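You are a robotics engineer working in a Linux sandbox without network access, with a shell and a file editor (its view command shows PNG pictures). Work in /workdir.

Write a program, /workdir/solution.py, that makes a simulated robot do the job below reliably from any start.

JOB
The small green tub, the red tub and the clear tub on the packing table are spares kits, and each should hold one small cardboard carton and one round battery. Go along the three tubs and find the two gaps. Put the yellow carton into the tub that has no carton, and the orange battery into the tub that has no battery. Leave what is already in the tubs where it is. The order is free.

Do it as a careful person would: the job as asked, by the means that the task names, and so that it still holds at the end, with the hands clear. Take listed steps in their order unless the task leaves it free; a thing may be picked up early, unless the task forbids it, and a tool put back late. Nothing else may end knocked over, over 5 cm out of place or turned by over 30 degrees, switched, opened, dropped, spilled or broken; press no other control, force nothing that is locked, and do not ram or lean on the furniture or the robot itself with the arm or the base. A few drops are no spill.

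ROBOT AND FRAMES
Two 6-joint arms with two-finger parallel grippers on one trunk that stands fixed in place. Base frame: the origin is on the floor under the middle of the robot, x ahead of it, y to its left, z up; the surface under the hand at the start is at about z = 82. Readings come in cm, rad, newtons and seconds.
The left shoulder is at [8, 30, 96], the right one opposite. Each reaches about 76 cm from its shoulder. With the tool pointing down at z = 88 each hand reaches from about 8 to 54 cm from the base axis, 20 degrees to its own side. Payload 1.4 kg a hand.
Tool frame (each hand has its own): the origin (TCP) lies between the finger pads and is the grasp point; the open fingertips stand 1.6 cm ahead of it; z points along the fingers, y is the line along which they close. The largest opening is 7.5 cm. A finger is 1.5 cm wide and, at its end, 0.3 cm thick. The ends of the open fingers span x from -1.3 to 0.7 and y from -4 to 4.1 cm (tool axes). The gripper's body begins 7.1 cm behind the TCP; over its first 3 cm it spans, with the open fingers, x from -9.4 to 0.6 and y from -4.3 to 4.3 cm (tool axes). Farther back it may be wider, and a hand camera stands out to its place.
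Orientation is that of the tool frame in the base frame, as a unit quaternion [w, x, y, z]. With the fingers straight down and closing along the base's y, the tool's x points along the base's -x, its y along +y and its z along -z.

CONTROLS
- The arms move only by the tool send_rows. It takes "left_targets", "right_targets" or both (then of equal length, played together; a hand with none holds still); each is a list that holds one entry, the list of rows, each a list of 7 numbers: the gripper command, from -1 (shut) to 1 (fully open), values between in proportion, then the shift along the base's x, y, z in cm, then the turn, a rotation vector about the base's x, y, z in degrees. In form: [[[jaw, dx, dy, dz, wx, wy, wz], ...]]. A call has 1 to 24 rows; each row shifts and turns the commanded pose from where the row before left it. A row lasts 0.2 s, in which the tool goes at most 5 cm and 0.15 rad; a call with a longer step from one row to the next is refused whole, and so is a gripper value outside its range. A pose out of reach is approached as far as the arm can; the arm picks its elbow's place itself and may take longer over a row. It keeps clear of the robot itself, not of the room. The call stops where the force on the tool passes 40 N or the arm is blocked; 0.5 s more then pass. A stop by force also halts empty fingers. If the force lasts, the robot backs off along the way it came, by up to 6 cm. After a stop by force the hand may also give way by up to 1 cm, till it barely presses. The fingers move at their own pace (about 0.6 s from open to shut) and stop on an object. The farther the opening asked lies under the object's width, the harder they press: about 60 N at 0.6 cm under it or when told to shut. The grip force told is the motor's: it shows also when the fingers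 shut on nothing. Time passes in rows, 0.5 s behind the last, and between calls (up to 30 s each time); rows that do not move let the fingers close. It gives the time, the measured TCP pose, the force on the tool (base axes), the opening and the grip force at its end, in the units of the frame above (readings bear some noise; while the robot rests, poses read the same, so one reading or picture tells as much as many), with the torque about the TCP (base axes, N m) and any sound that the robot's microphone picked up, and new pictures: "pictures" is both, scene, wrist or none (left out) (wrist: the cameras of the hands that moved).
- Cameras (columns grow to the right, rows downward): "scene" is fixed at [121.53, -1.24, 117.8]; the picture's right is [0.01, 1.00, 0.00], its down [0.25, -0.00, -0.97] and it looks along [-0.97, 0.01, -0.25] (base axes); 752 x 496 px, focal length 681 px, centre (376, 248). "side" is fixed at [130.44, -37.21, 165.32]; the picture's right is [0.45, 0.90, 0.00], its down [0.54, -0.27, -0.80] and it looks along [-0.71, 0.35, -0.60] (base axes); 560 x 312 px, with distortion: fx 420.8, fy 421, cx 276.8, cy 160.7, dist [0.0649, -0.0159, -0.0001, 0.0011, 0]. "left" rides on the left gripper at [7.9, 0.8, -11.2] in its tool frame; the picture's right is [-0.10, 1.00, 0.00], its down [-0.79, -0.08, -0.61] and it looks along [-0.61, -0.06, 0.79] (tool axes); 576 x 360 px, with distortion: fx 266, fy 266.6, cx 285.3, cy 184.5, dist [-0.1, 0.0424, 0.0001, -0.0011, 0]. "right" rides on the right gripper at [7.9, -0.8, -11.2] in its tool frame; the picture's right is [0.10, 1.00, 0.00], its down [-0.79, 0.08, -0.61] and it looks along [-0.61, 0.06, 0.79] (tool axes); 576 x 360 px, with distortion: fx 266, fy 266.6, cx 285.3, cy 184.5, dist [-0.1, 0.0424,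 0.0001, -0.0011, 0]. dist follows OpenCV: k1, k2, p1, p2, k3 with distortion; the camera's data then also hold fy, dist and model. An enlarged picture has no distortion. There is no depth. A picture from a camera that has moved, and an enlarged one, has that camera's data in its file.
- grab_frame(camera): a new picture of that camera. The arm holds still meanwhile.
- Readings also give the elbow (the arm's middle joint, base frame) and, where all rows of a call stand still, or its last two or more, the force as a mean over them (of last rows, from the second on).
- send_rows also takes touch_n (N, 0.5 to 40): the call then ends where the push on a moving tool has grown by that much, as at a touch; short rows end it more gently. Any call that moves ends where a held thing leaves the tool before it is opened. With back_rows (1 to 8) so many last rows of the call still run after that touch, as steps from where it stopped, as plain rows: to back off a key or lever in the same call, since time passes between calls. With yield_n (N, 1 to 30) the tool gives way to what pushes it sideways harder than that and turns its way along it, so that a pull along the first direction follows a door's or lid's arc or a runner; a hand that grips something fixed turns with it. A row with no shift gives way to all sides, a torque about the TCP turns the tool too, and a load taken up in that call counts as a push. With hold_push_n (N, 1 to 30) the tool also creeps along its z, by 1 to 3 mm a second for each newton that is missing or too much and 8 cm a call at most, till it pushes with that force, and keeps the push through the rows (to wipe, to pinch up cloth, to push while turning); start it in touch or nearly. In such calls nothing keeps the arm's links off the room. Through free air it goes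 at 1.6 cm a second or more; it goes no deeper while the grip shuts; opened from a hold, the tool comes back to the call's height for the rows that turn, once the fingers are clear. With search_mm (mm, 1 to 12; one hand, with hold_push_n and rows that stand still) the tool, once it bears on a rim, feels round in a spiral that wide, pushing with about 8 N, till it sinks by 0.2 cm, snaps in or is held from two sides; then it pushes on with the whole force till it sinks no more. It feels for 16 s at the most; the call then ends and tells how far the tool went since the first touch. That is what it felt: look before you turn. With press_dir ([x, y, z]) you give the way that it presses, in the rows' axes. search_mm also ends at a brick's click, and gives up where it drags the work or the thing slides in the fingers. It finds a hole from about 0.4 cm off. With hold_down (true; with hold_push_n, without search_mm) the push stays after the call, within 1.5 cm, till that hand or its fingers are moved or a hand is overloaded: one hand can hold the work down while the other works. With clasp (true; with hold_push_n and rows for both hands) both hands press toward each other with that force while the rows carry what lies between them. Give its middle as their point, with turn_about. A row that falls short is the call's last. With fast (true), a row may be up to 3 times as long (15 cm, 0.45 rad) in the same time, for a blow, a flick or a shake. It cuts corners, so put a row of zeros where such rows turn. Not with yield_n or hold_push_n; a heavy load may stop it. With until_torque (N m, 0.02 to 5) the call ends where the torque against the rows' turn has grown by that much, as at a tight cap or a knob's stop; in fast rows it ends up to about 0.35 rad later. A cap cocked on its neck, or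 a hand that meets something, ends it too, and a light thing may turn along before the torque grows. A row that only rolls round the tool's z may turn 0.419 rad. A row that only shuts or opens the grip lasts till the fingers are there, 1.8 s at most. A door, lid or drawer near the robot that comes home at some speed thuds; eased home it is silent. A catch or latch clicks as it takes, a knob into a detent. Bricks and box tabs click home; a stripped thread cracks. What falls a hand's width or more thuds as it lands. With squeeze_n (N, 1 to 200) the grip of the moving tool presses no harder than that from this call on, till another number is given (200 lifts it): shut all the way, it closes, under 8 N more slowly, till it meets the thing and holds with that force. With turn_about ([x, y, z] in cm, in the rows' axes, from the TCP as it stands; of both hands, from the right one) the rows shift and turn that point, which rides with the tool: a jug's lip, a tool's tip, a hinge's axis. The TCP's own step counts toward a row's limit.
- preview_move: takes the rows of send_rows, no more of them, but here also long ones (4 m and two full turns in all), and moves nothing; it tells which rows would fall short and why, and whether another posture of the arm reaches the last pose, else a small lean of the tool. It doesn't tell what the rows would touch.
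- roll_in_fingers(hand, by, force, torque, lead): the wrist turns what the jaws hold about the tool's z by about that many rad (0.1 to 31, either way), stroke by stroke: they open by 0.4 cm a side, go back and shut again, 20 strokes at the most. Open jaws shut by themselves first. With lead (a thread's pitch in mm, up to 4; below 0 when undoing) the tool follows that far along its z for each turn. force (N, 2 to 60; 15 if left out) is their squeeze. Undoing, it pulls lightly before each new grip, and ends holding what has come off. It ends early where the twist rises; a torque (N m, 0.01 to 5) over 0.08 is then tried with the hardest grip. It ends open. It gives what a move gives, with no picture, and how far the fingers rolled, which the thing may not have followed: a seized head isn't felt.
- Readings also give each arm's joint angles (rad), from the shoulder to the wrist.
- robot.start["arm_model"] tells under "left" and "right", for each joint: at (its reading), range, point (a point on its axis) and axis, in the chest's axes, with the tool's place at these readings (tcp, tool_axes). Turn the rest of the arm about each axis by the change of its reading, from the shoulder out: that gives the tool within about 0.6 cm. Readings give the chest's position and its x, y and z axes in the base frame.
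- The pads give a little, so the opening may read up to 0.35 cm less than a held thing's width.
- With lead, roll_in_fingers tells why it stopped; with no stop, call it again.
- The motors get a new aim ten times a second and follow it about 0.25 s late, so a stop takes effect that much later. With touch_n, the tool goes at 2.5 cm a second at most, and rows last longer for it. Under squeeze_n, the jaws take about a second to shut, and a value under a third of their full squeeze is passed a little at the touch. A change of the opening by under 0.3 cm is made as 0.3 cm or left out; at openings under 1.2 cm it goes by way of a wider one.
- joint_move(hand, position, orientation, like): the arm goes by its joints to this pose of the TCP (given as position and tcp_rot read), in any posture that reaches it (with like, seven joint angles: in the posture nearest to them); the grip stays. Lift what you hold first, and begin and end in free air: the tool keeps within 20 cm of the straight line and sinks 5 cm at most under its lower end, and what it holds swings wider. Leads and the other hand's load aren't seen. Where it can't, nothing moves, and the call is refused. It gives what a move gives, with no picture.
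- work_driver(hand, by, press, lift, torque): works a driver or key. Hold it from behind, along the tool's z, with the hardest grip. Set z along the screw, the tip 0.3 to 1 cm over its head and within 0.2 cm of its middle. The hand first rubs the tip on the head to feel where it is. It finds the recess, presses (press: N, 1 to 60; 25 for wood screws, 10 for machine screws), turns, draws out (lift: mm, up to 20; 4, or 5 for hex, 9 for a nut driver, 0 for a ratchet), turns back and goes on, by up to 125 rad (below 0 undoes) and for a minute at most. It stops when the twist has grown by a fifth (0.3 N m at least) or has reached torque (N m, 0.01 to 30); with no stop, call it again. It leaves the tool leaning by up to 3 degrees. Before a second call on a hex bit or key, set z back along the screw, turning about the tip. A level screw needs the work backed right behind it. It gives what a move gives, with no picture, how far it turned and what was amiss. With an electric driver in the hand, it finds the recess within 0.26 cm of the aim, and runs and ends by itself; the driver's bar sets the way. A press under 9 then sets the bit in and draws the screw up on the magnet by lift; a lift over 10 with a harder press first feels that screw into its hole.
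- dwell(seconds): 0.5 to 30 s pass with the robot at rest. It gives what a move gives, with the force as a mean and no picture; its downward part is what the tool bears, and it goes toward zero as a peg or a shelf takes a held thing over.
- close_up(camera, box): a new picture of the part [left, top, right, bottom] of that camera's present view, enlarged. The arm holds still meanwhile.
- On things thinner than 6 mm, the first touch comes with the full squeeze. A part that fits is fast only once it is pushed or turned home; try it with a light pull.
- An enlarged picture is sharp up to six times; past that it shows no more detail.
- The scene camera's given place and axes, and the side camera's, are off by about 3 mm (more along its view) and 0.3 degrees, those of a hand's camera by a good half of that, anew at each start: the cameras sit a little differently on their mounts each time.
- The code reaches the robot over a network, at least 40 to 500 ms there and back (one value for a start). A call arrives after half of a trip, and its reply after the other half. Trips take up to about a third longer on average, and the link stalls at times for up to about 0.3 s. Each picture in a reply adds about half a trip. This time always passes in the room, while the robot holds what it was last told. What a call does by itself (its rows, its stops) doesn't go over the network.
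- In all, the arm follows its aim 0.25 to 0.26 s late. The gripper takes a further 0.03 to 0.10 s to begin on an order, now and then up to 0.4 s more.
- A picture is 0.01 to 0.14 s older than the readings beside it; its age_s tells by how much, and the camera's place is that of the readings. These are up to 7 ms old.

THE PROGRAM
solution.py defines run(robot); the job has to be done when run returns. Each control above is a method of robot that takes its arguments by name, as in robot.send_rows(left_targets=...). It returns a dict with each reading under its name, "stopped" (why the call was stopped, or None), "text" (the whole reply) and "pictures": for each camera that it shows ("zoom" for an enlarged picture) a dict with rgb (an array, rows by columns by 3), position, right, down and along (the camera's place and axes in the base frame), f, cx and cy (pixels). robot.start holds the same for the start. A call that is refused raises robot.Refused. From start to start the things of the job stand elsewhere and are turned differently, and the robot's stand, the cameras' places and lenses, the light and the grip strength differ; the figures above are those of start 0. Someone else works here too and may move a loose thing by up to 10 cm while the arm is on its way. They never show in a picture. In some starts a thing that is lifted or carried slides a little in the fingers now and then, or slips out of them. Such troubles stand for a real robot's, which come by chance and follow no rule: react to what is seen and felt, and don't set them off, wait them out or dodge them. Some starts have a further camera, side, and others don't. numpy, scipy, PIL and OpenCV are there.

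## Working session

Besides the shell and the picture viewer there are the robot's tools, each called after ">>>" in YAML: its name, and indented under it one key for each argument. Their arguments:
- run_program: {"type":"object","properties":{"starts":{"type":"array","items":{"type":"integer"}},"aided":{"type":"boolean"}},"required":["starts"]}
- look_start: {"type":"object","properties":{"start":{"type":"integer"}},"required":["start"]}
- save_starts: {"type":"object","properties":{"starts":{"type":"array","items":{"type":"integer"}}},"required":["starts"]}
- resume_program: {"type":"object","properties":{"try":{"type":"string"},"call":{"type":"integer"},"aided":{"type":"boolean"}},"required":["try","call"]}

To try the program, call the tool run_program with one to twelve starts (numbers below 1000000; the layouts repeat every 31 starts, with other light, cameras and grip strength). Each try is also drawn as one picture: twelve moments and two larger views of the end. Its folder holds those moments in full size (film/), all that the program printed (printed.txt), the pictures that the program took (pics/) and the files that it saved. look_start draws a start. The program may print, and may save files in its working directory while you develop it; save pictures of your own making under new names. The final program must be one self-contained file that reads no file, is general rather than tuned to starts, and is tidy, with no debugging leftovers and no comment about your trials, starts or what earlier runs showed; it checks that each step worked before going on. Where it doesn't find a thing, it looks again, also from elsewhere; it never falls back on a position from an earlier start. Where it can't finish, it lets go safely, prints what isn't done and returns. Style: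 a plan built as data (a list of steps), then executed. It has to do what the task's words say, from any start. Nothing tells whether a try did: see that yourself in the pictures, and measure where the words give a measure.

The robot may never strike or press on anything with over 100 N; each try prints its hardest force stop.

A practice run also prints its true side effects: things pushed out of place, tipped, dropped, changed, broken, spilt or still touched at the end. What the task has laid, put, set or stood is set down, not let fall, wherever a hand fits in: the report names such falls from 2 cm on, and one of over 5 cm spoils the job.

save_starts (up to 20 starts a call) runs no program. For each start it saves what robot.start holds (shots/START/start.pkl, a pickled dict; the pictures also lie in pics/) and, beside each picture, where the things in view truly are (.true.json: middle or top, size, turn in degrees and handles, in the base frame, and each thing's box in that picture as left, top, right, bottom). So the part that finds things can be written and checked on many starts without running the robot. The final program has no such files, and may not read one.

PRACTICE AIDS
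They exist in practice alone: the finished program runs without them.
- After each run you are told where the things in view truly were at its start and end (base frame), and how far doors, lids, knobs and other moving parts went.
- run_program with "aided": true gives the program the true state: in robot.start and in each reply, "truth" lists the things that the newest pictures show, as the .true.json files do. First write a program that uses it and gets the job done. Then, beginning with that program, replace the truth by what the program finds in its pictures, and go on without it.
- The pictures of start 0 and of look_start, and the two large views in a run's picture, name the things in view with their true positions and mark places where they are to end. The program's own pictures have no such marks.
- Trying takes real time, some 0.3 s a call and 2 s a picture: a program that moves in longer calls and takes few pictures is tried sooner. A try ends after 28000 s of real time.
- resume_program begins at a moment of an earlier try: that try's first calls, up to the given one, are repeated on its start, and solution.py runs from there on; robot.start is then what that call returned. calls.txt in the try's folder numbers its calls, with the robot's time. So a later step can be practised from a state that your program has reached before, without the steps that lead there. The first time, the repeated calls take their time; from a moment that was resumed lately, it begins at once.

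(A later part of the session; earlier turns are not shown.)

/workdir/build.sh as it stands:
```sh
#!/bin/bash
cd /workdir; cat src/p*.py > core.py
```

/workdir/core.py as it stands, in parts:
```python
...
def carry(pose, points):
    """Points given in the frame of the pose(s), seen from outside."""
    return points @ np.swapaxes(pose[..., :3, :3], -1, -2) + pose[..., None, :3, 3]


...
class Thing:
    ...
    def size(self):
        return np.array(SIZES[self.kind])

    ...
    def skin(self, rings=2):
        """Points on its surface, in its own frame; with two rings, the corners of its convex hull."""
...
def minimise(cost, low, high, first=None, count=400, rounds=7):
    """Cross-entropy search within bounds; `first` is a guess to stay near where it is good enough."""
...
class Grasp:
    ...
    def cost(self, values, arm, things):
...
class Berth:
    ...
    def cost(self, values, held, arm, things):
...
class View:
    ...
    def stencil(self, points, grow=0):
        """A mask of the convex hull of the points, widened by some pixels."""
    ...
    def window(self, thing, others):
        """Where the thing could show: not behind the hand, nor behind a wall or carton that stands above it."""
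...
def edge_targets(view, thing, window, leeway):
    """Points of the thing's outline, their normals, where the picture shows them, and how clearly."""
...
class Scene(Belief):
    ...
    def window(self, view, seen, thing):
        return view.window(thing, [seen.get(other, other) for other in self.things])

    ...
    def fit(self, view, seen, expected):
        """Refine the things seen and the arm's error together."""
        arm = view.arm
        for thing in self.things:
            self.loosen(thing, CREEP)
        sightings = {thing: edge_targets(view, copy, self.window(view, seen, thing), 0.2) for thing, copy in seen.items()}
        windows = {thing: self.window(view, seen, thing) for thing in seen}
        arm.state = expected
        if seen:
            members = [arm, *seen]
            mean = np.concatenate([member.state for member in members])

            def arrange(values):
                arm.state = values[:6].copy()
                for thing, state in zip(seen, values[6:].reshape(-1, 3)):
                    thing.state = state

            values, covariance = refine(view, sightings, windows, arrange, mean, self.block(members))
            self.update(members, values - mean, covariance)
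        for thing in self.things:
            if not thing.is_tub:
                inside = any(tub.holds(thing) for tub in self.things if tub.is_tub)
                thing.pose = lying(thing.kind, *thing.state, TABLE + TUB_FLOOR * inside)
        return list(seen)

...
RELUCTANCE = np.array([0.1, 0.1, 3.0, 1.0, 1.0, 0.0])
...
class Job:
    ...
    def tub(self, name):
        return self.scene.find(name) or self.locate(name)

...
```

>>> run_program:
  starts: [106,107,115,116,123,130]
  aided: false

```text
start 106: the program ran to its end; ended at 329 s after 154 calls; force stops 0; side effects: none; picture: runs/016_start106/film.png
truly, at the start (base frame, cm): valve carton middle [54.8, -11.2, 83.4], turned -140.0 degrees; finished badge tub middle [66.0, -8.0, 83.7], turned 90.0 degrees; rechargeable cell middle [47.4, 23.7, 82.7], turned -149.0 degrees; weak valve tub middle [66.0, 10.0, 84.0], turned 90.0 degrees; postal scale on button middle [53.7, -24.5, 85.6], slid to -0.0 (shut 0.0, open 0.2); postal scale tare button middle [53.7, -39.5, 85.6], slid to -0.0 (shut 0.0, open 0.2); rechargeable cell middle [59.6, 25.0, 83.1], turned 90.0 degrees; postal scale middle [63.0, -32.0, 83.7], turned -90.0 degrees; food box middle [64.0, 25.0, 85.0], turned -180.0 degrees; scale pan middle [66.5, -32.0, 86.6], slid to -0.0 (shut -0.2, open 0.8); valve carton middle [66.5, 25.0, 83.8], turned 90.0 degrees; valve carton middle [63.5, 10.0, 83.8], turned 90.0 degrees; packed mailer middle [56.0, -57.0, 83.5], turned -86.0 degrees; rechargeable cell middle [66.0, -5.0, 83.1], turned 90.0 degrees; stationery drawer middle [62.2, -53.7, 69.8], slid to 0.0 (shut 0.0, open 33.6); mailer drawer middle [62.2, 5.0, 69.8], slid to 0.0 (shut 0.0, open 33.6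)
truly, at the end (base frame, cm): valve carton middle [66.4, -9.6, 83.8], turned -90.0 degrees; finished badge tub middle [66.0, -8.0, 83.7], turned 90.0 degrees; rechargeable cell middle [71.6, 10.9, 83.1], turned -10.0 degrees; weak valve tub middle [66.2, 9.9, 84.0], turned 89.0 degrees; postal scale tare button middle [53.7, -39.5, 85.6], slid to -0.0 (shut 0.0, open 0.2); postal scale on button middle [53.7, -24.5, 85.6], slid to -0.0 (shut 0.0, open 0.2); rechargeable cell middle [59.6, 25.0, 83.1], turned 90.0 degrees; postal scale middle [63.0, -32.0, 83.7], turned -90.0 degrees; packed mailer middle [56.0, -57.0, 83.5], turned -86.0 degrees; scale pan middle [66.5, -32.0, 86.6], slid to -0.0 (shut -0.2, open 0.8); food box middle [64.0, 25.0, 85.0], turned -180.0 degrees; valve carton middle [66.5, 25.0, 83.8], turned 90.0 degrees; valve carton middle [63.6, 9.8, 83.8], turned 88.0 degrees; stationery drawer middle [62.2, -53.7, 69.8], slid to 0.0 (shut 0.0, open 33.6)
truly, parts that move: postal scale on button slides from 0 (shut) to 2 (open) mm: -0 at the start, -0 to -0 on the way, -0 at the end; postal scale tare button slides from 0 (shut) to 2 (open) mm: -0 at the start, -0 to -0 on the way, -0 at the end; scale pan slides from -2 (shut) to 8 (open) mm: -0 at the start, -0 to -0 on the way, -0 at the end; stationery drawer slides from 0 (shut) to 336 (open) mm: 0 at the start, 0 to 0 on the way, 0 at the end; mailer drawer slides from 0 (shut) to 336 (open) mm: 0 at the start, 0 to 0 on the way, 0 at the end; upper die slides from -2 (shut) to 57 (open) mm: 55 at the start, 55 to 55 on the way, 55 at the end; sealer arm turns from 14 (shut) to 0 (open) degrees: 14 at the start, 14 to 14 on the way, 14 at the end; label printer print button slides from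 0 (shut) to 2 (open) mm: -0 at the start, -0 to -0 on the way, -0 at the end
Done: find the three tubs
Done: look into the green tub
Done: look into the red tub
Done: look into the clear tub
The green tub has no carton.
Done: find the tub that has no carton
The red tub has no battery.
Done: find the tub that has no battery
Done: put the yellow carton into its tub
Done: put the orange battery into its tub
Done: see that the yellow carton is still in its tub
Done: move the hands clear

start 107: the program ran to its end; ended at 424 s after 225 calls; force stops 0; side effects: none; picture: runs/016_start107/film.png
truly, at the start (base frame, cm): valve carton middle [41.6, -2.7, 83.4], turned 145.0 degrees; finished badge tub middle [57.5, -15.9, 83.7], turned 84.0 degrees; rechargeable cell middle [54.5, 12.8, 82.7], turned -91.0 degrees; weak valve tub middle [61.0, 5.0, 84.0], turned 90.0 degrees; postal scale on button middle [48.7, -29.5, 85.6], slid to -0.0 (shut 0.0, open 0.2); postal scale tare button middle [48.7, -44.5, 85.6], slid to -0.0 (shut 0.0, open 0.2); rechargeable cell middle [54.6, 20.0, 83.1], turned 90.0 degrees; postal scale middle [58.0, -37.0, 83.7], turned -90.0 degrees; food box middle [59.0, 20.0, 85.0], turned -180.0 degrees; scale pan middle [61.5, -37.0, 86.6], slid to -0.0 (shut -0.2, open 0.8); valve carton middle [61.5, 20.0, 83.8], turned 90.0 degrees; rechargeable cell middle [57.8, -12.9, 83.1], turned 84.0 degrees; valve carton middle [58.5, 5.0, 83.8], turned 90.0 degrees; packed mailer middle [51.0, -62.0, 83.5], turned -86.0 degrees; upper die middle [74.5, 27.0, 93.9], slid to 5.5 (shut -0.2, open 5.7); stationery drawer middle [57.2, -58.7, 69.8], slid to 0.0 (shut 0.0, open 33.6)
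truly, at the end (base frame, cm): valve carton middle [57.7, -17.5, 83.8], turned 84.0 degrees; finished badge tub middle [57.5, -15.9, 83.7], turned 84.0 degrees; rechargeable cell middle [66.8, 4.7, 83.1], turned 174.0 degrees; weak valve tub middle [61.7, 4.7, 84.0], turned 88.0 degrees; postal scale on button middle [48.7, -29.5, 85.6], slid to -0.0 (shut 0.0, open 0.2); postal scale tare button middle [48.7, -44.5, 85.6], slid to -0.0 (shut 0.0, open 0.2); postal scale middle [58.0, -37.0, 83.7], turned -90.0 degrees; rechargeable cell middle [54.6, 20.0, 83.1], turned 90.0 degrees; scale pan middle [61.5, -37.0, 86.6], slid to -0.0 (shut -0.2, open 0.8); food box middle [59.0, 20.0, 85.0], turned 180.0 degrees; packed mailer middle [51.0, -62.0, 83.5], turned -86.0 degrees; valve carton middle [61.5, 20.0, 83.8], turned 90.0 degrees; rechargeable cell middle [57.8, -12.9, 83.1], turned 84.0 degrees; stationery drawer middle [57.2, -58.7, 69.8], slid to 0.0 (shut 0.0, open 33.6); valve carton middle [59.2, 4.7, 83.8], turned 88.0 degrees
truly, parts that move: postal scale on button slides from 0 (shut) to 2 (open) mm: -0 at the start, -0 to -0 on the way, -0 at the end; postal scale tare button slides from 0 (shut) to 2 (open) mm: -0 at the start, -0 to -0 on the way, -0 at the end; scale pan slides from -2 (shut) to 8 (open) mm: -0 at the start, -0 to -0 on the way, -0 at the end; upper die slides from -2 (shut) to 57 (open) mm: 55 at the start, 55 to 55 on the way, 55 at the end; stationery drawer slides from 0 (shut) to 336 (open) mm: 0 at the start, 0 to 0 on the way, 0 at the end; badge drawer slides from 0 (shut) to 336 (open) mm: 0 at the start, 0 to 0 on the way, 0 at the end; badge press lever turns from 55 (shut) to 0 (open) degrees: 55 at the start, 55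 to 55 on the way, 55 at the end; mailer drawer slides from 0 (shut) to 336 (open) mm: 0 at the start, 0 to 0 on the way, 0 at the end
Done: find the three tubs
Done: look into the green tub
Done: look into the red tub
Done: look into the clear tub
The green tub has no carton.
Done: find the tub that has no carton
The red tub has no battery.
Done: find the tub that has no battery
Done: put the yellow carton into its tub
Trouble: stopped in row 8 (left hand): the held thing left the tool; the commanded pose is now the measured one
Trouble: the fingers shut to 0.9 cm, which is not the width of the orange battery
Trouble: the orange battery or the red tub has shifted
Done: put the orange battery into its tub
Done: see that the yellow carton is still in its tub
Done: move the hands clear

start 115: the program ran to its end; ended at 344 s after 169 calls; force stops 0; side effects: none; picture: runs/016_start115/film.png
truly, at the start (base frame, cm): valve carton middle [55.1, -9.2, 83.4], turned 111.0 degrees; finished badge tub middle [68.8, -13.9, 83.7], turned -112.0 degrees; rechargeable cell middle [58.6, 5.9, 82.7], turned 125.0 degrees; weak valve tub middle [71.0, 5.0, 84.0], turned 90.0 degrees; postal scale on button middle [58.7, -29.5, 85.6], slid to -0.0 (shut 0.0, open 0.2); postal scale tare button middle [58.7, -44.5, 85.6], slid to -0.0 (shut 0.0, open 0.2); rechargeable cell middle [64.6, 20.0, 83.1], turned 90.0 degrees; postal scale middle [68.0, -37.0, 83.7], turned -90.0 degrees; food box middle [69.0, 20.0, 85.0], turned -180.0 degrees; rechargeable cell middle [67.7, -16.7, 83.1], turned -112.0 degrees; scale pan middle [71.5, -37.0, 86.6], slid to -0.0 (shut -0.2, open 0.8); valve carton middle [71.5, 20.0, 83.8], turned 90.0 degrees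; valve carton middle [68.5, 5.0, 83.8], turned 90.0 degrees; packed mailer middle [61.0, -62.0, 83.5], turned -86.0 degrees; stationery drawer middle [67.2, -58.7, 69.8], slid to 0.0 (shut 0.0, open 33.6); badge drawer middle [67.2, 58.7, 69.8], slid to 0.0 (shut 0.0, open 33.6)
truly, at the end (base frame, cm): valve carton middle [69.4, -13.2, 83.8], turned 76.0 degrees; finished badge tub middle [69.3, -13.8, 83.7], turned -112.0 degrees; rechargeable cell middle [68.7, 7.1, 83.1], turned 80.0 degrees; weak valve tub middle [71.0, 5.0, 84.0], turned 90.0 degrees; postal scale on button middle [58.7, -29.5, 85.6], slid to -0.0 (shut 0.0, open 0.2); postal scale tare button middle [58.7, -44.5, 85.6], slid to -0.0 (shut 0.0, open 0.2); postal scale middle [68.0, -37.0, 83.7], turned -90.0 degrees; rechargeable cell middle [64.6, 20.0, 83.1], turned 90.0 degrees; scale pan middle [71.5, -37.0, 86.6], slid to -0.0 (shut -0.2, open 0.8); packed mailer middle [61.0, -62.0, 83.5], turned -86.0 degrees; food box middle [69.0, 20.0, 85.0], turned -180.0 degrees; rechargeable cell middle [68.2, -16.6, 83.1], turned -112.0 degrees
truly, parts that move: postal scale on button slides from 0 (shut) to 2 (open) mm: -0 at the start, -0 to -0 on the way, -0 at the end; postal scale tare button slides from 0 (shut) to 2 (open) mm: -0 at the start, -0 to -0 on the way, -0 at the end; scale pan slides from -2 (shut) to 8 (open) mm: -0 at the start, -0 to -0 on the way, -0 at the end; stationery drawer slides from 0 (shut) to 336 (open) mm: 0 at the start, 0 to 0 on the way, 0 at the end; badge drawer slides from 0 (shut) to 336 (open) mm: 0 at the start, 0 to 0 on the way, 0 at the end; mailer drawer slides from 0 (shut) to 336 (open) mm: 0 at the start, 0 to 0 on the way, 0 at the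 end; upper die slides from -2 (shut) to 57 (open) mm: 55 at the start, 55 to 55 on the way, 55 at the end; badge press lever turns from 55 (shut) to 0 (open) degrees: 55 at the start, 55 to 55 on the way, 55 at the end
Done: find the three tubs
Done: look into the green tub
Done: look into the red tub
Done: look into the clear tub
The green tub has no carton.
Done: find the tub that has no carton
The red tub has no battery.
Done: find the tub that has no battery
Done: put the yellow carton into its tub
Trouble: the orange battery is not where it was
Done: put the orange battery into its tub
Done: see that the yellow carton is still in its tub
Done: move the hands clear

start 116: the program ran to its end; ended at 307 s after 143 calls; force stops 0; side effects: none; picture: runs/016_start116/film.png
truly, at the start (base frame, cm): valve carton middle [49.1, -13.4, 83.4], turned 9.0 degrees; finished badge tub middle [63.7, -7.5, 83.7], turned 75.0 degrees; rechargeable cell middle [51.5, 18.9, 82.7], turned -33.0 degrees; weak valve tub middle [71.0, 10.0, 84.0], turned 90.0 degrees; postal scale on button middle [58.7, -24.5, 85.6], slid to -0.0 (shut 0.0, open 0.2); postal scale tare button middle [58.7, -39.5, 85.6], slid to -0.0 (shut 0.0, open 0.2); rechargeable cell middle [64.6, 25.0, 83.1], turned 90.0 degrees; postal scale middle [68.0, -32.0, 83.7], turned -90.0 degrees; food box middle [69.0, 25.0, 85.0], turned -180.0 degrees; scale pan middle [71.5, -32.0, 86.6], slid to -0.0 (shut -0.2, open 0.8); valve carton middle [71.5, 25.0, 83.8], turned 90.0 degrees; packed mailer middle [61.0, -57.0, 83.5], turned -86.0 degrees; valve carton middle [68.5, 10.0, 83.8], turned 90.0 degrees; rechargeable cell middle [64.5, -4.6, 83.1], turned 75.0 degrees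; stationery drawer middle [67.2, -53.7, 69.8], slid to 0.0 (shut 0.0, open 33.6); mailer drawer middle [67.2, 5.0, 69.8], slid to 0.0 (shut 0.0, open 33.6)
truly, at the end (base frame, cm): valve carton middle [64.9, -8.3, 83.8], turned -66.0 degrees; finished badge tub middle [64.7, -7.1, 83.7], turned 75.0 degrees; rechargeable cell middle [67.7, 13.0, 83.1], turned -90.0 degrees; weak valve tub middle [71.0, 10.0, 84.0], turned 90.0 degrees; postal scale tare button middle [58.7, -39.5, 85.6], slid to -0.0 (shut 0.0, open 0.2); postal scale on button middle [58.7, -24.5, 85.6], slid to -0.0 (shut 0.0, open 0.2); rechargeable cell middle [64.6, 25.0, 83.1], turned 90.0 degrees; postal scale middle [68.0, -32.0, 83.7], turned -90.0 degrees; packed mailer middle [61.0, -57.0, 83.5], turned -86.0 degrees; food box middle [69.0, 25.0, 85.0], turned -180.0 degrees; scale pan middle [71.5, -32.0, 86.6], slid to -0.0 (shut -0.2, open 0.8); valve carton middle [71.5, 25.0, 83.8], turned 90.0 degrees
truly, parts that move: postal scale on button slides from 0 (shut) to 2 (open) mm: -0 at the start, -0 to -0 on the way, -0 at the end; postal scale tare button slides from 0 (shut) to 2 (open) mm: -0 at the start, -0 to -0 on the way, -0 at the end; scale pan slides from -2 (shut) to 8 (open) mm: -0 at the start, -0 to -0 on the way, -0 at the end; stationery drawer slides from 0 (shut) to 336 (open) mm: 0 at the start, 0 to 0 on the way, 0 at the end; mailer drawer slides from 0 (shut) to 336 (open) mm: 0 at the start, 0 to 0 on the way, 0 at the end; upper die slides from -2 (shut) to 57 (open) mm: 55 at the start, 55 to 55 on the way, 55 at the end; badge press lever turns from 55 (shut) to 0 (open) degrees: 55 at the start, 55 to 55 on the way, 55 at the end; sealer arm turns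 from 14 (shut) to 0 (open) degrees: 14 at the start, 14 to 14 on the way, 14 at the end
Done: find the three tubs
Done: look into the green tub
Done: look into the red tub
Done: look into the clear tub
The green tub has no carton.
Done: find the tub that has no carton
The red tub has no battery.
Done: find the tub that has no battery
Done: put the yellow carton into its tub
Done: put the orange battery into its tub
Done: see that the yellow carton is still in its tub
Done: move the hands clear

start 123: the program ran to its end; ended at 305 s after 153 calls; force stops 0; side effects: none; picture: runs/016_start123/film.png
truly, at the start (base frame, cm): valve carton middle [51.6, -13.2, 83.4], turned 82.0 degrees; finished badge tub middle [69.6, -5.2, 83.7], turned -99.0 degrees; rechargeable cell middle [59.8, 2.3, 82.7], turned -81.0 degrees; weak valve tub middle [71.0, 10.0, 84.0], turned 90.0 degrees; postal scale on button middle [58.7, -24.5, 85.6], slid to -0.0 (shut 0.0, open 0.2); postal scale tare button middle [58.7, -39.5, 85.6], slid to -0.0 (shut 0.0, open 0.2); rechargeable cell middle [64.6, 25.0, 83.1], turned 90.0 degrees; postal scale middle [68.0, -32.0, 83.7], turned -90.0 degrees; food box middle [69.0, 25.0, 85.0], turned -180.0 degrees; scale pan middle [71.5, -32.0, 86.6], slid to -0.0 (shut -0.2, open 0.8); valve carton middle [71.5, 25.0, 83.8], turned 90.0 degrees; packed mailer middle [61.0, -57.0, 83.5], turned -86.0 degrees; valve carton middle [68.5, 10.0, 83.8], turned 90.0 degrees; rechargeable cell middle [69.2, -8.2, 83.1], turned -99.0 degrees; stationery drawer middle [67.2, -53.7, 69.8], slid to 0.0 (shut 0.0, open 33.6); mailer drawer middle [67.2, 5.0, 69.8], slid to 0.0 (shut 0.0, open 33.6)
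truly, at the end (base frame, cm): valve carton middle [69.4, -3.4, 83.8], turned 79.0 degrees; finished badge tub middle [69.7, -5.1, 83.7], turned -99.0 degrees; rechargeable cell middle [69.2, 6.8, 83.1], turned -83.0 degrees; weak valve tub middle [71.0, 10.1, 84.0], turned 90.0 degrees; postal scale tare button middle [58.7, -39.5, 85.6], slid to -0.0 (shut 0.0, open 0.2); postal scale on button middle [58.7, -24.5, 85.6], slid to -0.0 (shut 0.0, open 0.2); rechargeable cell middle [64.6, 25.0, 83.1], turned 90.0 degrees; packed mailer middle [61.0, -57.0, 83.5], turned -86.0 degrees; postal scale middle [68.0, -32.0, 83.7], turned -90.0 degrees; food box middle [69.0, 25.0, 85.0], turned -180.0 degrees; scale pan middle [71.5, -32.0, 86.6], slid to -0.0 (shut -0.2, open 0.8); valve carton middle [71.5, 25.0, 83.8], turned 90.0 degrees
truly, parts that move: postal scale on button slides from 0 (shut) to 2 (open) mm: -0 at the start, -0 to -0 on the way, -0 at the end; postal scale tare button slides from 0 (shut) to 2 (open) mm: -0 at the start, -0 to -0 on the way, -0 at the end; scale pan slides from -2 (shut) to 8 (open) mm: -0 at the start, -0 to -0 on the way, -0 at the end; stationery drawer slides from 0 (shut) to 336 (open) mm: 0 at the start, 0 to 0 on the way, 0 at the end; mailer drawer slides from 0 (shut) to 336 (open) mm: 0 at the start, 0 to 0 on the way, 0 at the end; upper die slides from -2 (shut) to 57 (open) mm: 55 at the start, 55 to 55 on the way, 55 at the end; badge press lever turns from 55 (shut) to 0 (open) degrees: 55 at the start, 55 to 55 on the way, 55 at the end; sealer arm turns from 14 (shut) to 0 (open) degrees: 14 at the start, 14 to 14 on the way, 14 at the end
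Done: find the three tubs
Done: look into the green tub
Done: look into the red tub
Done: look into the clear tub
The green tub has no carton.
Done: find the tub that has no carton
The red tub has no battery.
Done: find the tub that has no battery
Done: put the yellow carton into its tub
Done: put the orange battery into its tub
Done: see that the yellow carton is still in its tub
Done: move the hands clear

start 130: the program ran to its end; ended at 346 s after 163 calls; force stops 0; side effects: none; picture: runs/016_start130/film.png
truly, at the start (base frame, cm): valve carton middle [58.8, 1.1, 83.4], turned 118.0 degrees; finished badge tub middle [69.9, -0.3, 83.7], turned 85.0 degrees; rechargeable cell middle [56.1, 10.2, 82.7], turned 14.0 degrees; weak valve tub middle [71.0, 15.0, 84.0], turned 90.0 degrees; postal scale tare button middle [58.7, -34.5, 85.6], slid to -0.0 (shut 0.0, open 0.2); postal scale on button middle [58.7, -19.5, 85.6], slid to -0.0 (shut 0.0, open 0.2); rechargeable cell middle [64.6, 30.0, 83.1], turned 90.0 degrees; postal scale middle [68.0, -27.0, 83.7], turned -90.0 degrees; food box middle [69.0, 30.0, 85.0], turned -180.0 degrees; packed mailer middle [61.0, -52.0, 83.5], turned -86.0 degrees; scale pan middle [71.5, -27.0, 86.6], slid to -0.0 (shut -0.2, open 0.8); valve carton middle [71.5, 30.0, 83.8], turned 90.0 degrees; valve carton middle [68.5, 15.0, 83.8], turned 90.0 degrees; stationery drawer middle [67.2, -48.7, 69.8], slid to 0.0 (shut 0.0, open 33.6); mailer drawer middle [67.2, 10.0, 69.8], slid to 0.0 (shut 0.0, open 33.6); rechargeable cell middle [70.2, 2.7, 83.1], turned 85.0 degrees
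truly, at the end (base frame, cm): valve carton middle [69.2, -2.6, 83.8], turned 77.0 degrees; finished badge tub middle [69.7, -0.6, 83.7], turned 84.0 degrees; rechargeable cell middle [68.1, 17.2, 83.1], turned 95.0 degrees; weak valve tub middle [71.0, 15.0, 84.0], turned 90.0 degrees; postal scale tare button middle [58.7, -34.5, 85.6], slid to -0.0 (shut 0.0, open 0.2); postal scale on button middle [58.7, -19.5, 85.6], slid to -0.0 (shut 0.0, open 0.2); rechargeable cell middle [64.6, 30.0, 83.1], turned 90.0 degrees; packed mailer middle [61.0, -52.0, 83.5], turned -86.0 degrees; food box middle [69.0, 30.0, 85.0], turned -180.0 degrees; postal scale middle [68.0, -27.0, 83.7], turned -90.0 degrees; valve carton middle [71.5, 30.0, 83.8], turned 90.0 degrees; scale pan middle [71.5, -27.0, 86.6], slid to -0.0 (shut -0.2, open 0.8)
truly, parts that move: postal scale tare button slides from 0 (shut) to 2 (open) mm: -0 at the start, -0 to -0 on the way, -0 at the end; postal scale on button slides from 0 (shut) to 2 (open) mm: -0 at the start, -0 to -0 on the way, -0 at the end; scale pan slides from -2 (shut) to 8 (open) mm: -0 at the start, -0 to -0 on the way, -0 at the end; stationery drawer slides from 0 (shut) to 336 (open) mm: 0 at the start, 0 to 0 on the way, 0 at the end; mailer drawer slides from 0 (shut) to 336 (open) mm: 0 at the start, 0 to 0 on the way, 0 at the end; upper die slides from -2 (shut) to 57 (open) mm: 55 at the start, 55 to 55 on the way, 55 at the end; sealer arm turns from 14 (shut) to 0 (open) degrees: 14 at the start, 14 to 14 on the way, 14 at the end; badge press lever turns from 55 (shut) to 0 (open) degrees: 55 at the start, 55 to 55 on the way, 55 at the end
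Done: find the three tubs
Done: look into the green tub
Done: look into the red tub
Done: look into the clear tub
The green tub has no carton.
Done: find the tub that has no carton
The red tub has no battery.
Done: find the tub that has no battery
Trouble: the yellow carton is not where it was
Done: put the yellow carton into its tub
Done: put the orange battery into its tub
Done: see that the yellow carton is still in its tub
Done: move the hands clear
```

```bash
cd /workdir; cat > sheet.py <<'E'
import sys,glob,cv2,numpy as np
runs=[d for p in sys.argv[2:] for d in sorted(glob.glob(p))]
tiles=[]
for d in runs:
    ps=sorted(glob.glob(d+'/pics/*.png'))
    ps=[p for p in ps if 'left' in p or 'right' in p][-2:]
    for p in ps:
        im=cv2.imread(p); im=cv2.resize(im[20:320,90:490],(400,300))
        cv2.putText(im,d.split('_')[-1]+' '+p.split('/')[-1][:-4],(4,16),0,0.55,(255,255,255),2)
        tiles.append(im)
while len(tiles)%4: tiles.append(np.zeros_like(tiles[0]))
cv2.imwrite(sys.argv[1],np.vstack([np.hstack(tiles[i:i+4]) for i in range(0,len(tiles),4)]))
E
python sheet.py v/s15.png 'runs/015_*'; python sheet.py v/s16.png 'runs/016_*'
```

```text
(no output)
```

View /workdir/v/s15.png

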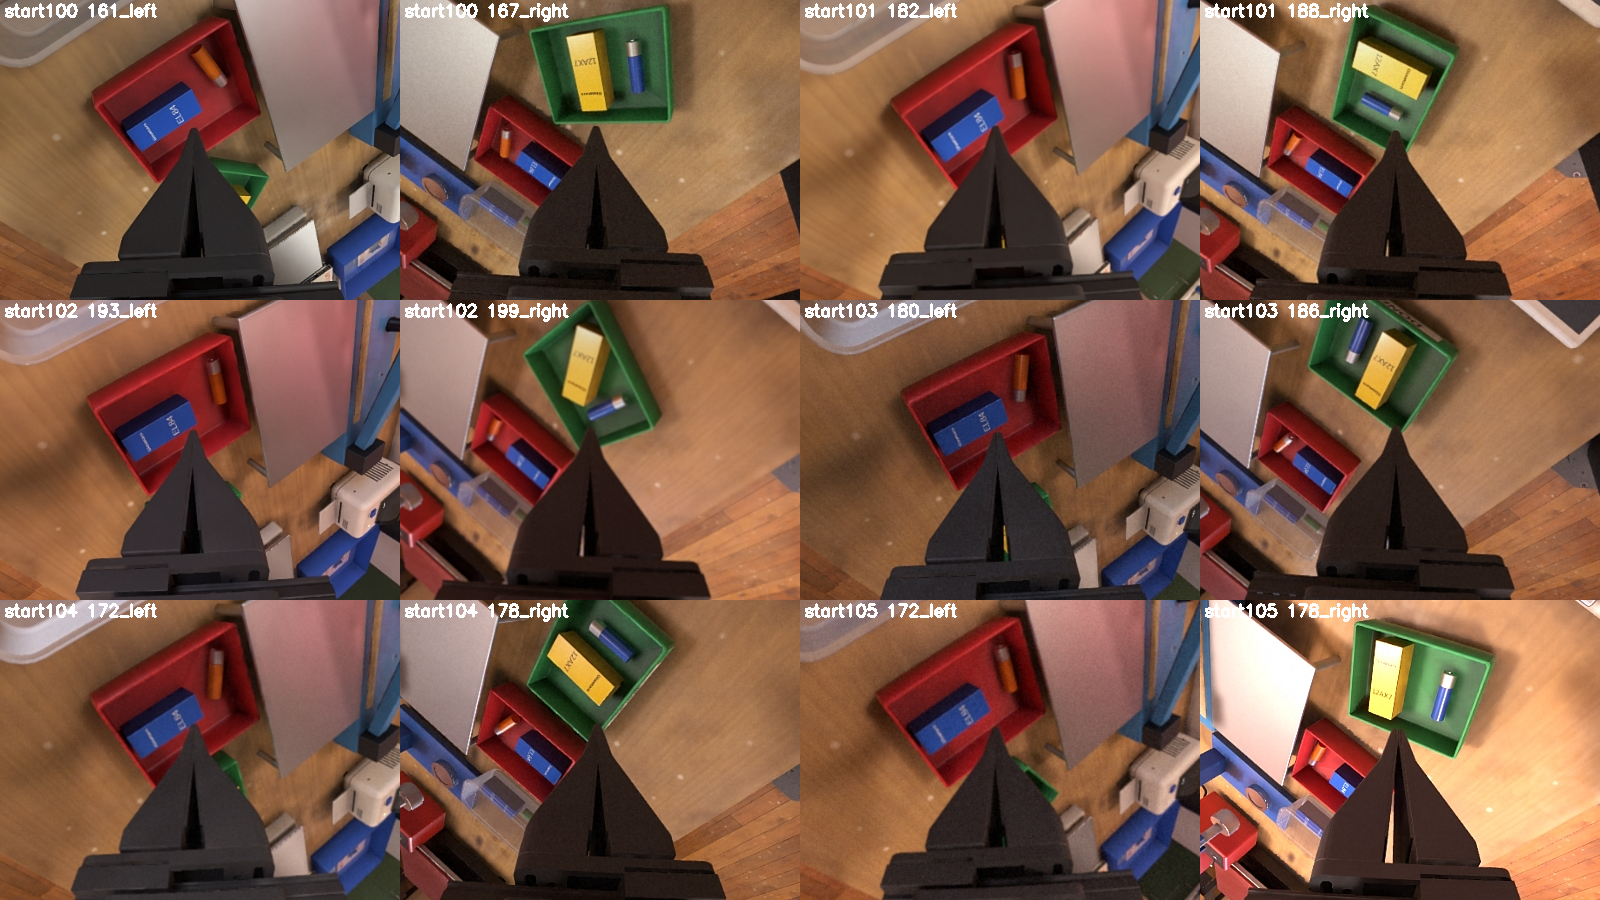

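View /workdir/v/s16.png

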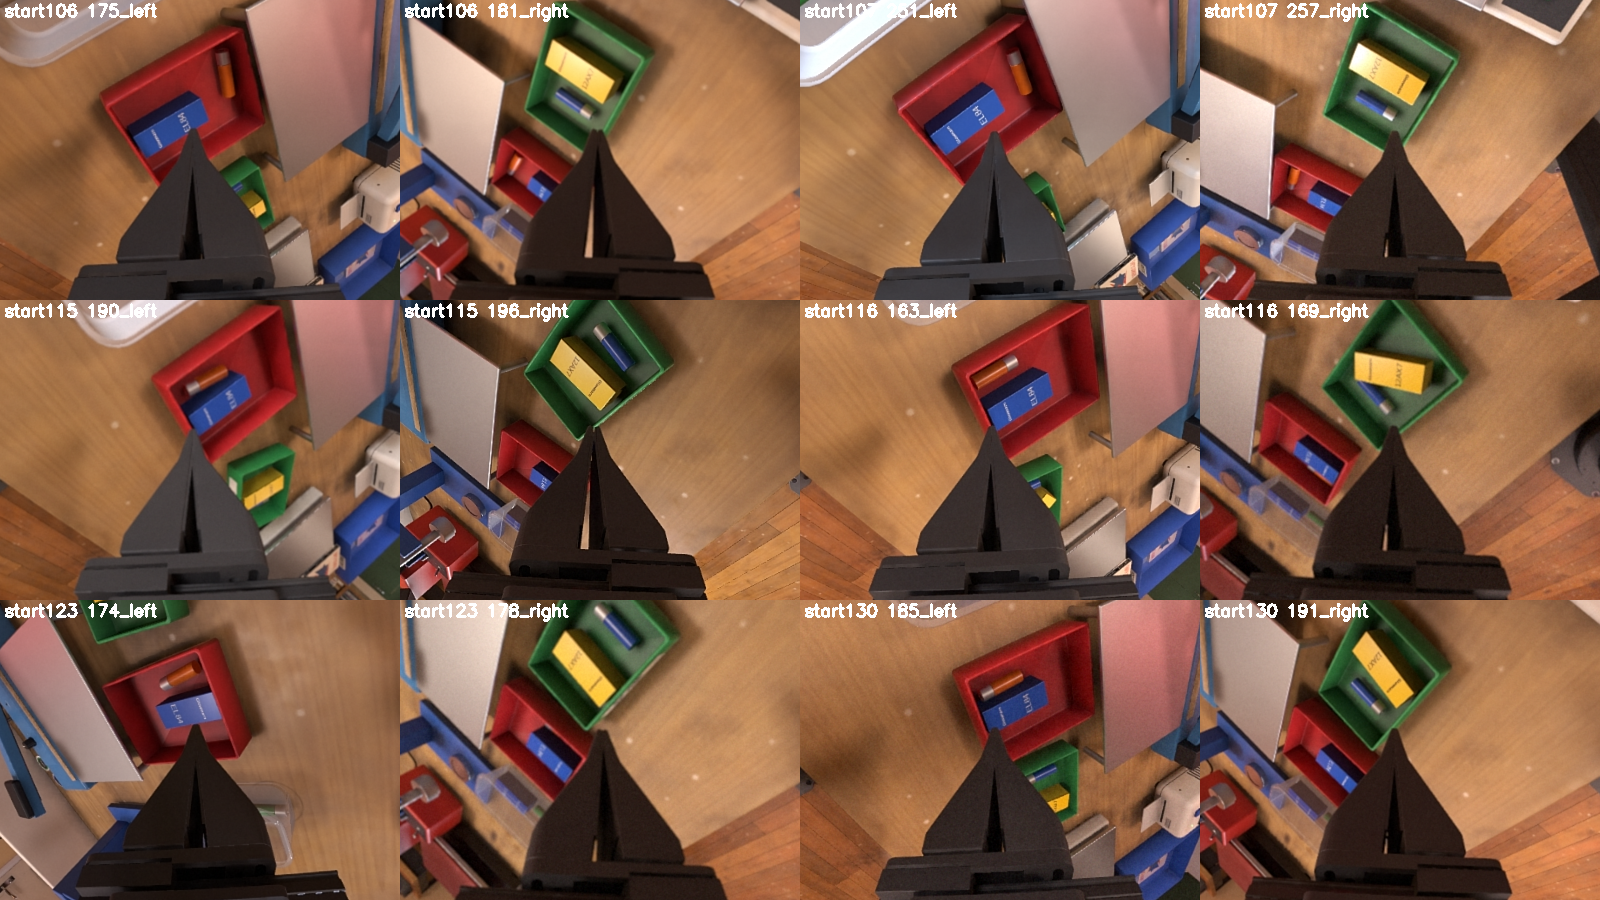

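```bash
cd /workdir; ls runs/016_start107/pics | grep -E "(left|right).png" | tr '\n' ' '; echo; sed -n '1,3p' runs/016_start107/calls.txt | cut -c1-200; awk 'length>120 {print NR": "$0}' solution.py
```

```text
000_left.png 000_right.png 003_left.png 006_left.png 012_right.png 018_right.png 024_left.png 030_left.png 034_left.png 041_right.png 045_right.png 052_right.png 054_right.png 065_right.png 069_right.png 077_right.png 085_right.png 098_right.png 104_left.png 108_left.png 112_left.png 115_left.png 117_left.png 121_left.png 134_left.png 139_left.png 143_left.png 147_left.png 154_left.png 159_left.png 165_left.png 183_left.png 188_left.png 195_left.png 198_left.png 210_left.png 214_left.png 220_left.png 228_left.png 233_left.png 239_left.png 251_left.png 257_right.png 
1 2.2 s send_rows
2 4.9 s send_rows
3 5.0 s grab_frame
386:         results = [(*minimise(problem[0], *problem[1], values, rounds=rounds), problem) for values, _, problem in results]
901:         sightings = {thing: edge_targets(view, copy, self.window(view, seen, thing), 0.2) for thing, copy in seen.items()}
938:         floor = carry(tub.pose, (tub.skin() - (0, 0, tub.size[2] / 2)) * (0.95, 0.95, 0.3) - (0, 0, tub.size[2] / 2 - 3))
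1261:         values, adjusted = minimise(lambda trial: cost(trial) + (trial - values) ** 2 @ RELUCTANCE, *berth.bounds, values)
```

```bash
cd /workdir; cat > sheet2.py <<'E'
import sys,glob,cv2,numpy as np
d=sys.argv[1]; lo,hi=int(sys.argv[2]),int(sys.argv[3]); cols=int(sys.argv[4]) if len(sys.argv)>4 else 5
tiles=[]
for p in sorted(glob.glob(d+'/pics/*.png')):
    n=int(p.split('/')[-1][:3])
    if lo<=n<=hi and ('left' in p or 'right' in p):
        im=cv2.imread(p); im=cv2.resize(im[20:320,110:470],(324,270))
        cv2.putText(im,p.split('/')[-1][:-4],(4,16),0,0.55,(255,255,255),2)
        tiles.append(im)
while len(tiles)%cols: tiles.append(np.zeros_like(tiles[0]))
cv2.imwrite('v/a.png',np.vstack([np.hstack(tiles[i:i+cols]) for i in range(0,len(tiles),cols)]))
E
python sheet2.py runs/016_start107 117 251
```

```text
(no output)
```

View /workdir/v/a.png

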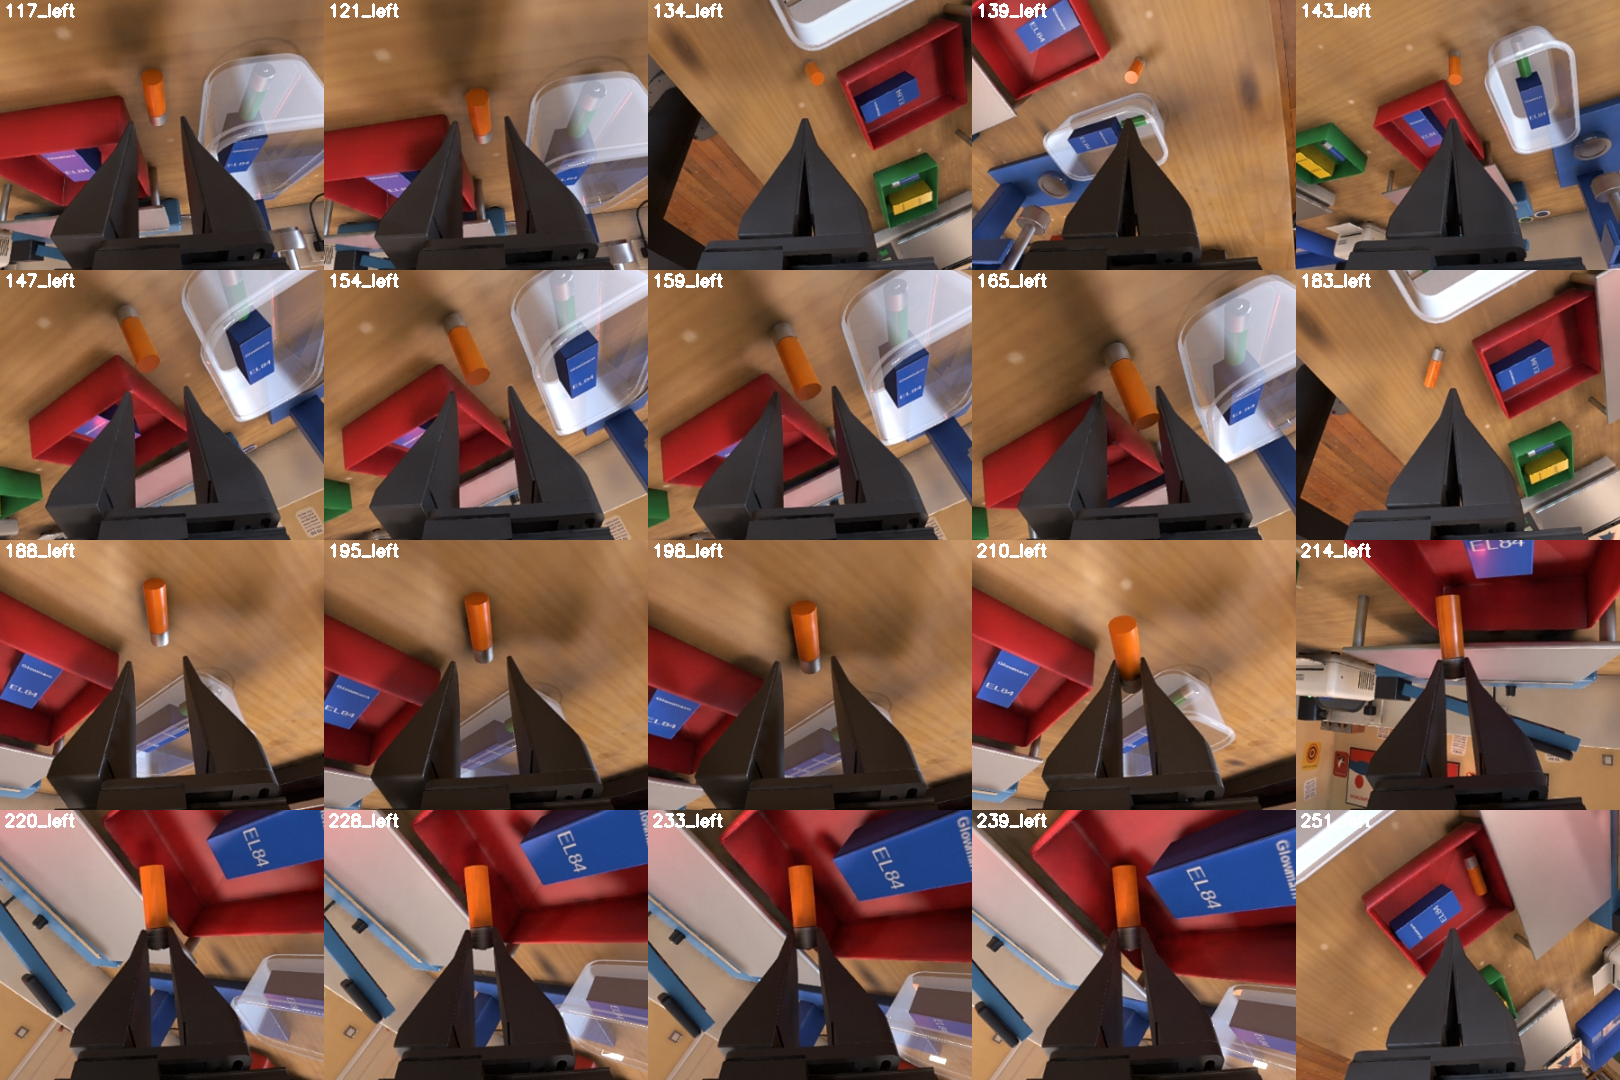

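```bash
cd /workdir; cp -r src src_bak3; cp solution.py solution_v1.py; python - <<'E'
import glob
rep={
"        results = [(*minimise(problem[0], *problem[1], values, rounds=rounds), problem) for values, _, problem in results]\n":
"        results = [(*minimise(problem[0], *problem[1], values, rounds=rounds), problem)\n                   for values, _, problem in results]\n",
"""        sightings = {thing: edge_targets(view, copy, self.window(view, seen, thing), 0.2) for thing, copy in seen.items()}
        windows = {thing: self.window(view, seen, thing) for thing in seen}
""":
"""        windows = {thing: self.window(view, seen, thing) for thing in seen}
        sightings = {thing: edge_targets(view, copy, windows[thing], 0.2) for thing, copy in seen.items()}
""",
"""        floor = carry(tub.pose, (tub.skin() - (0, 0, tub.size[2] / 2)) * (0.95, 0.95, 0.3) - (0, 0, tub.size[2] / 2 - 3))
        inside = view.stencil(floor)
""":
"""        rim = np.array([0, 0, tub.size[2] / 2])
        inside = view.stencil(carry(tub.pose, (tub.skin() - rim) * (0.95, 0.95, 0.3) - rim + (0, 0, 3)))
""",
"        values, adjusted = minimise(lambda trial: cost(trial) + (trial - values) ** 2 @ RELUCTANCE, *berth.bounds, values)\n":
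"        values, adjusted = minimise(lambda other: cost(other) + (other - values) ** 2 @ RELUCTANCE,\n                                    *berth.bounds, values)\n",
}
for a,b in rep.items():
    n=0
    for f in glob.glob('src/p*.py'):
        s=open(f).read()
        if a in s: n+=1; open(f,'w').write(s.replace(a,b))
    print(n)
E
./build.sh; cp core.py solution.py; awk 'length>120' solution.py | wc -l; python -c "import solution"
```

```text
1
1
1
1
0
```

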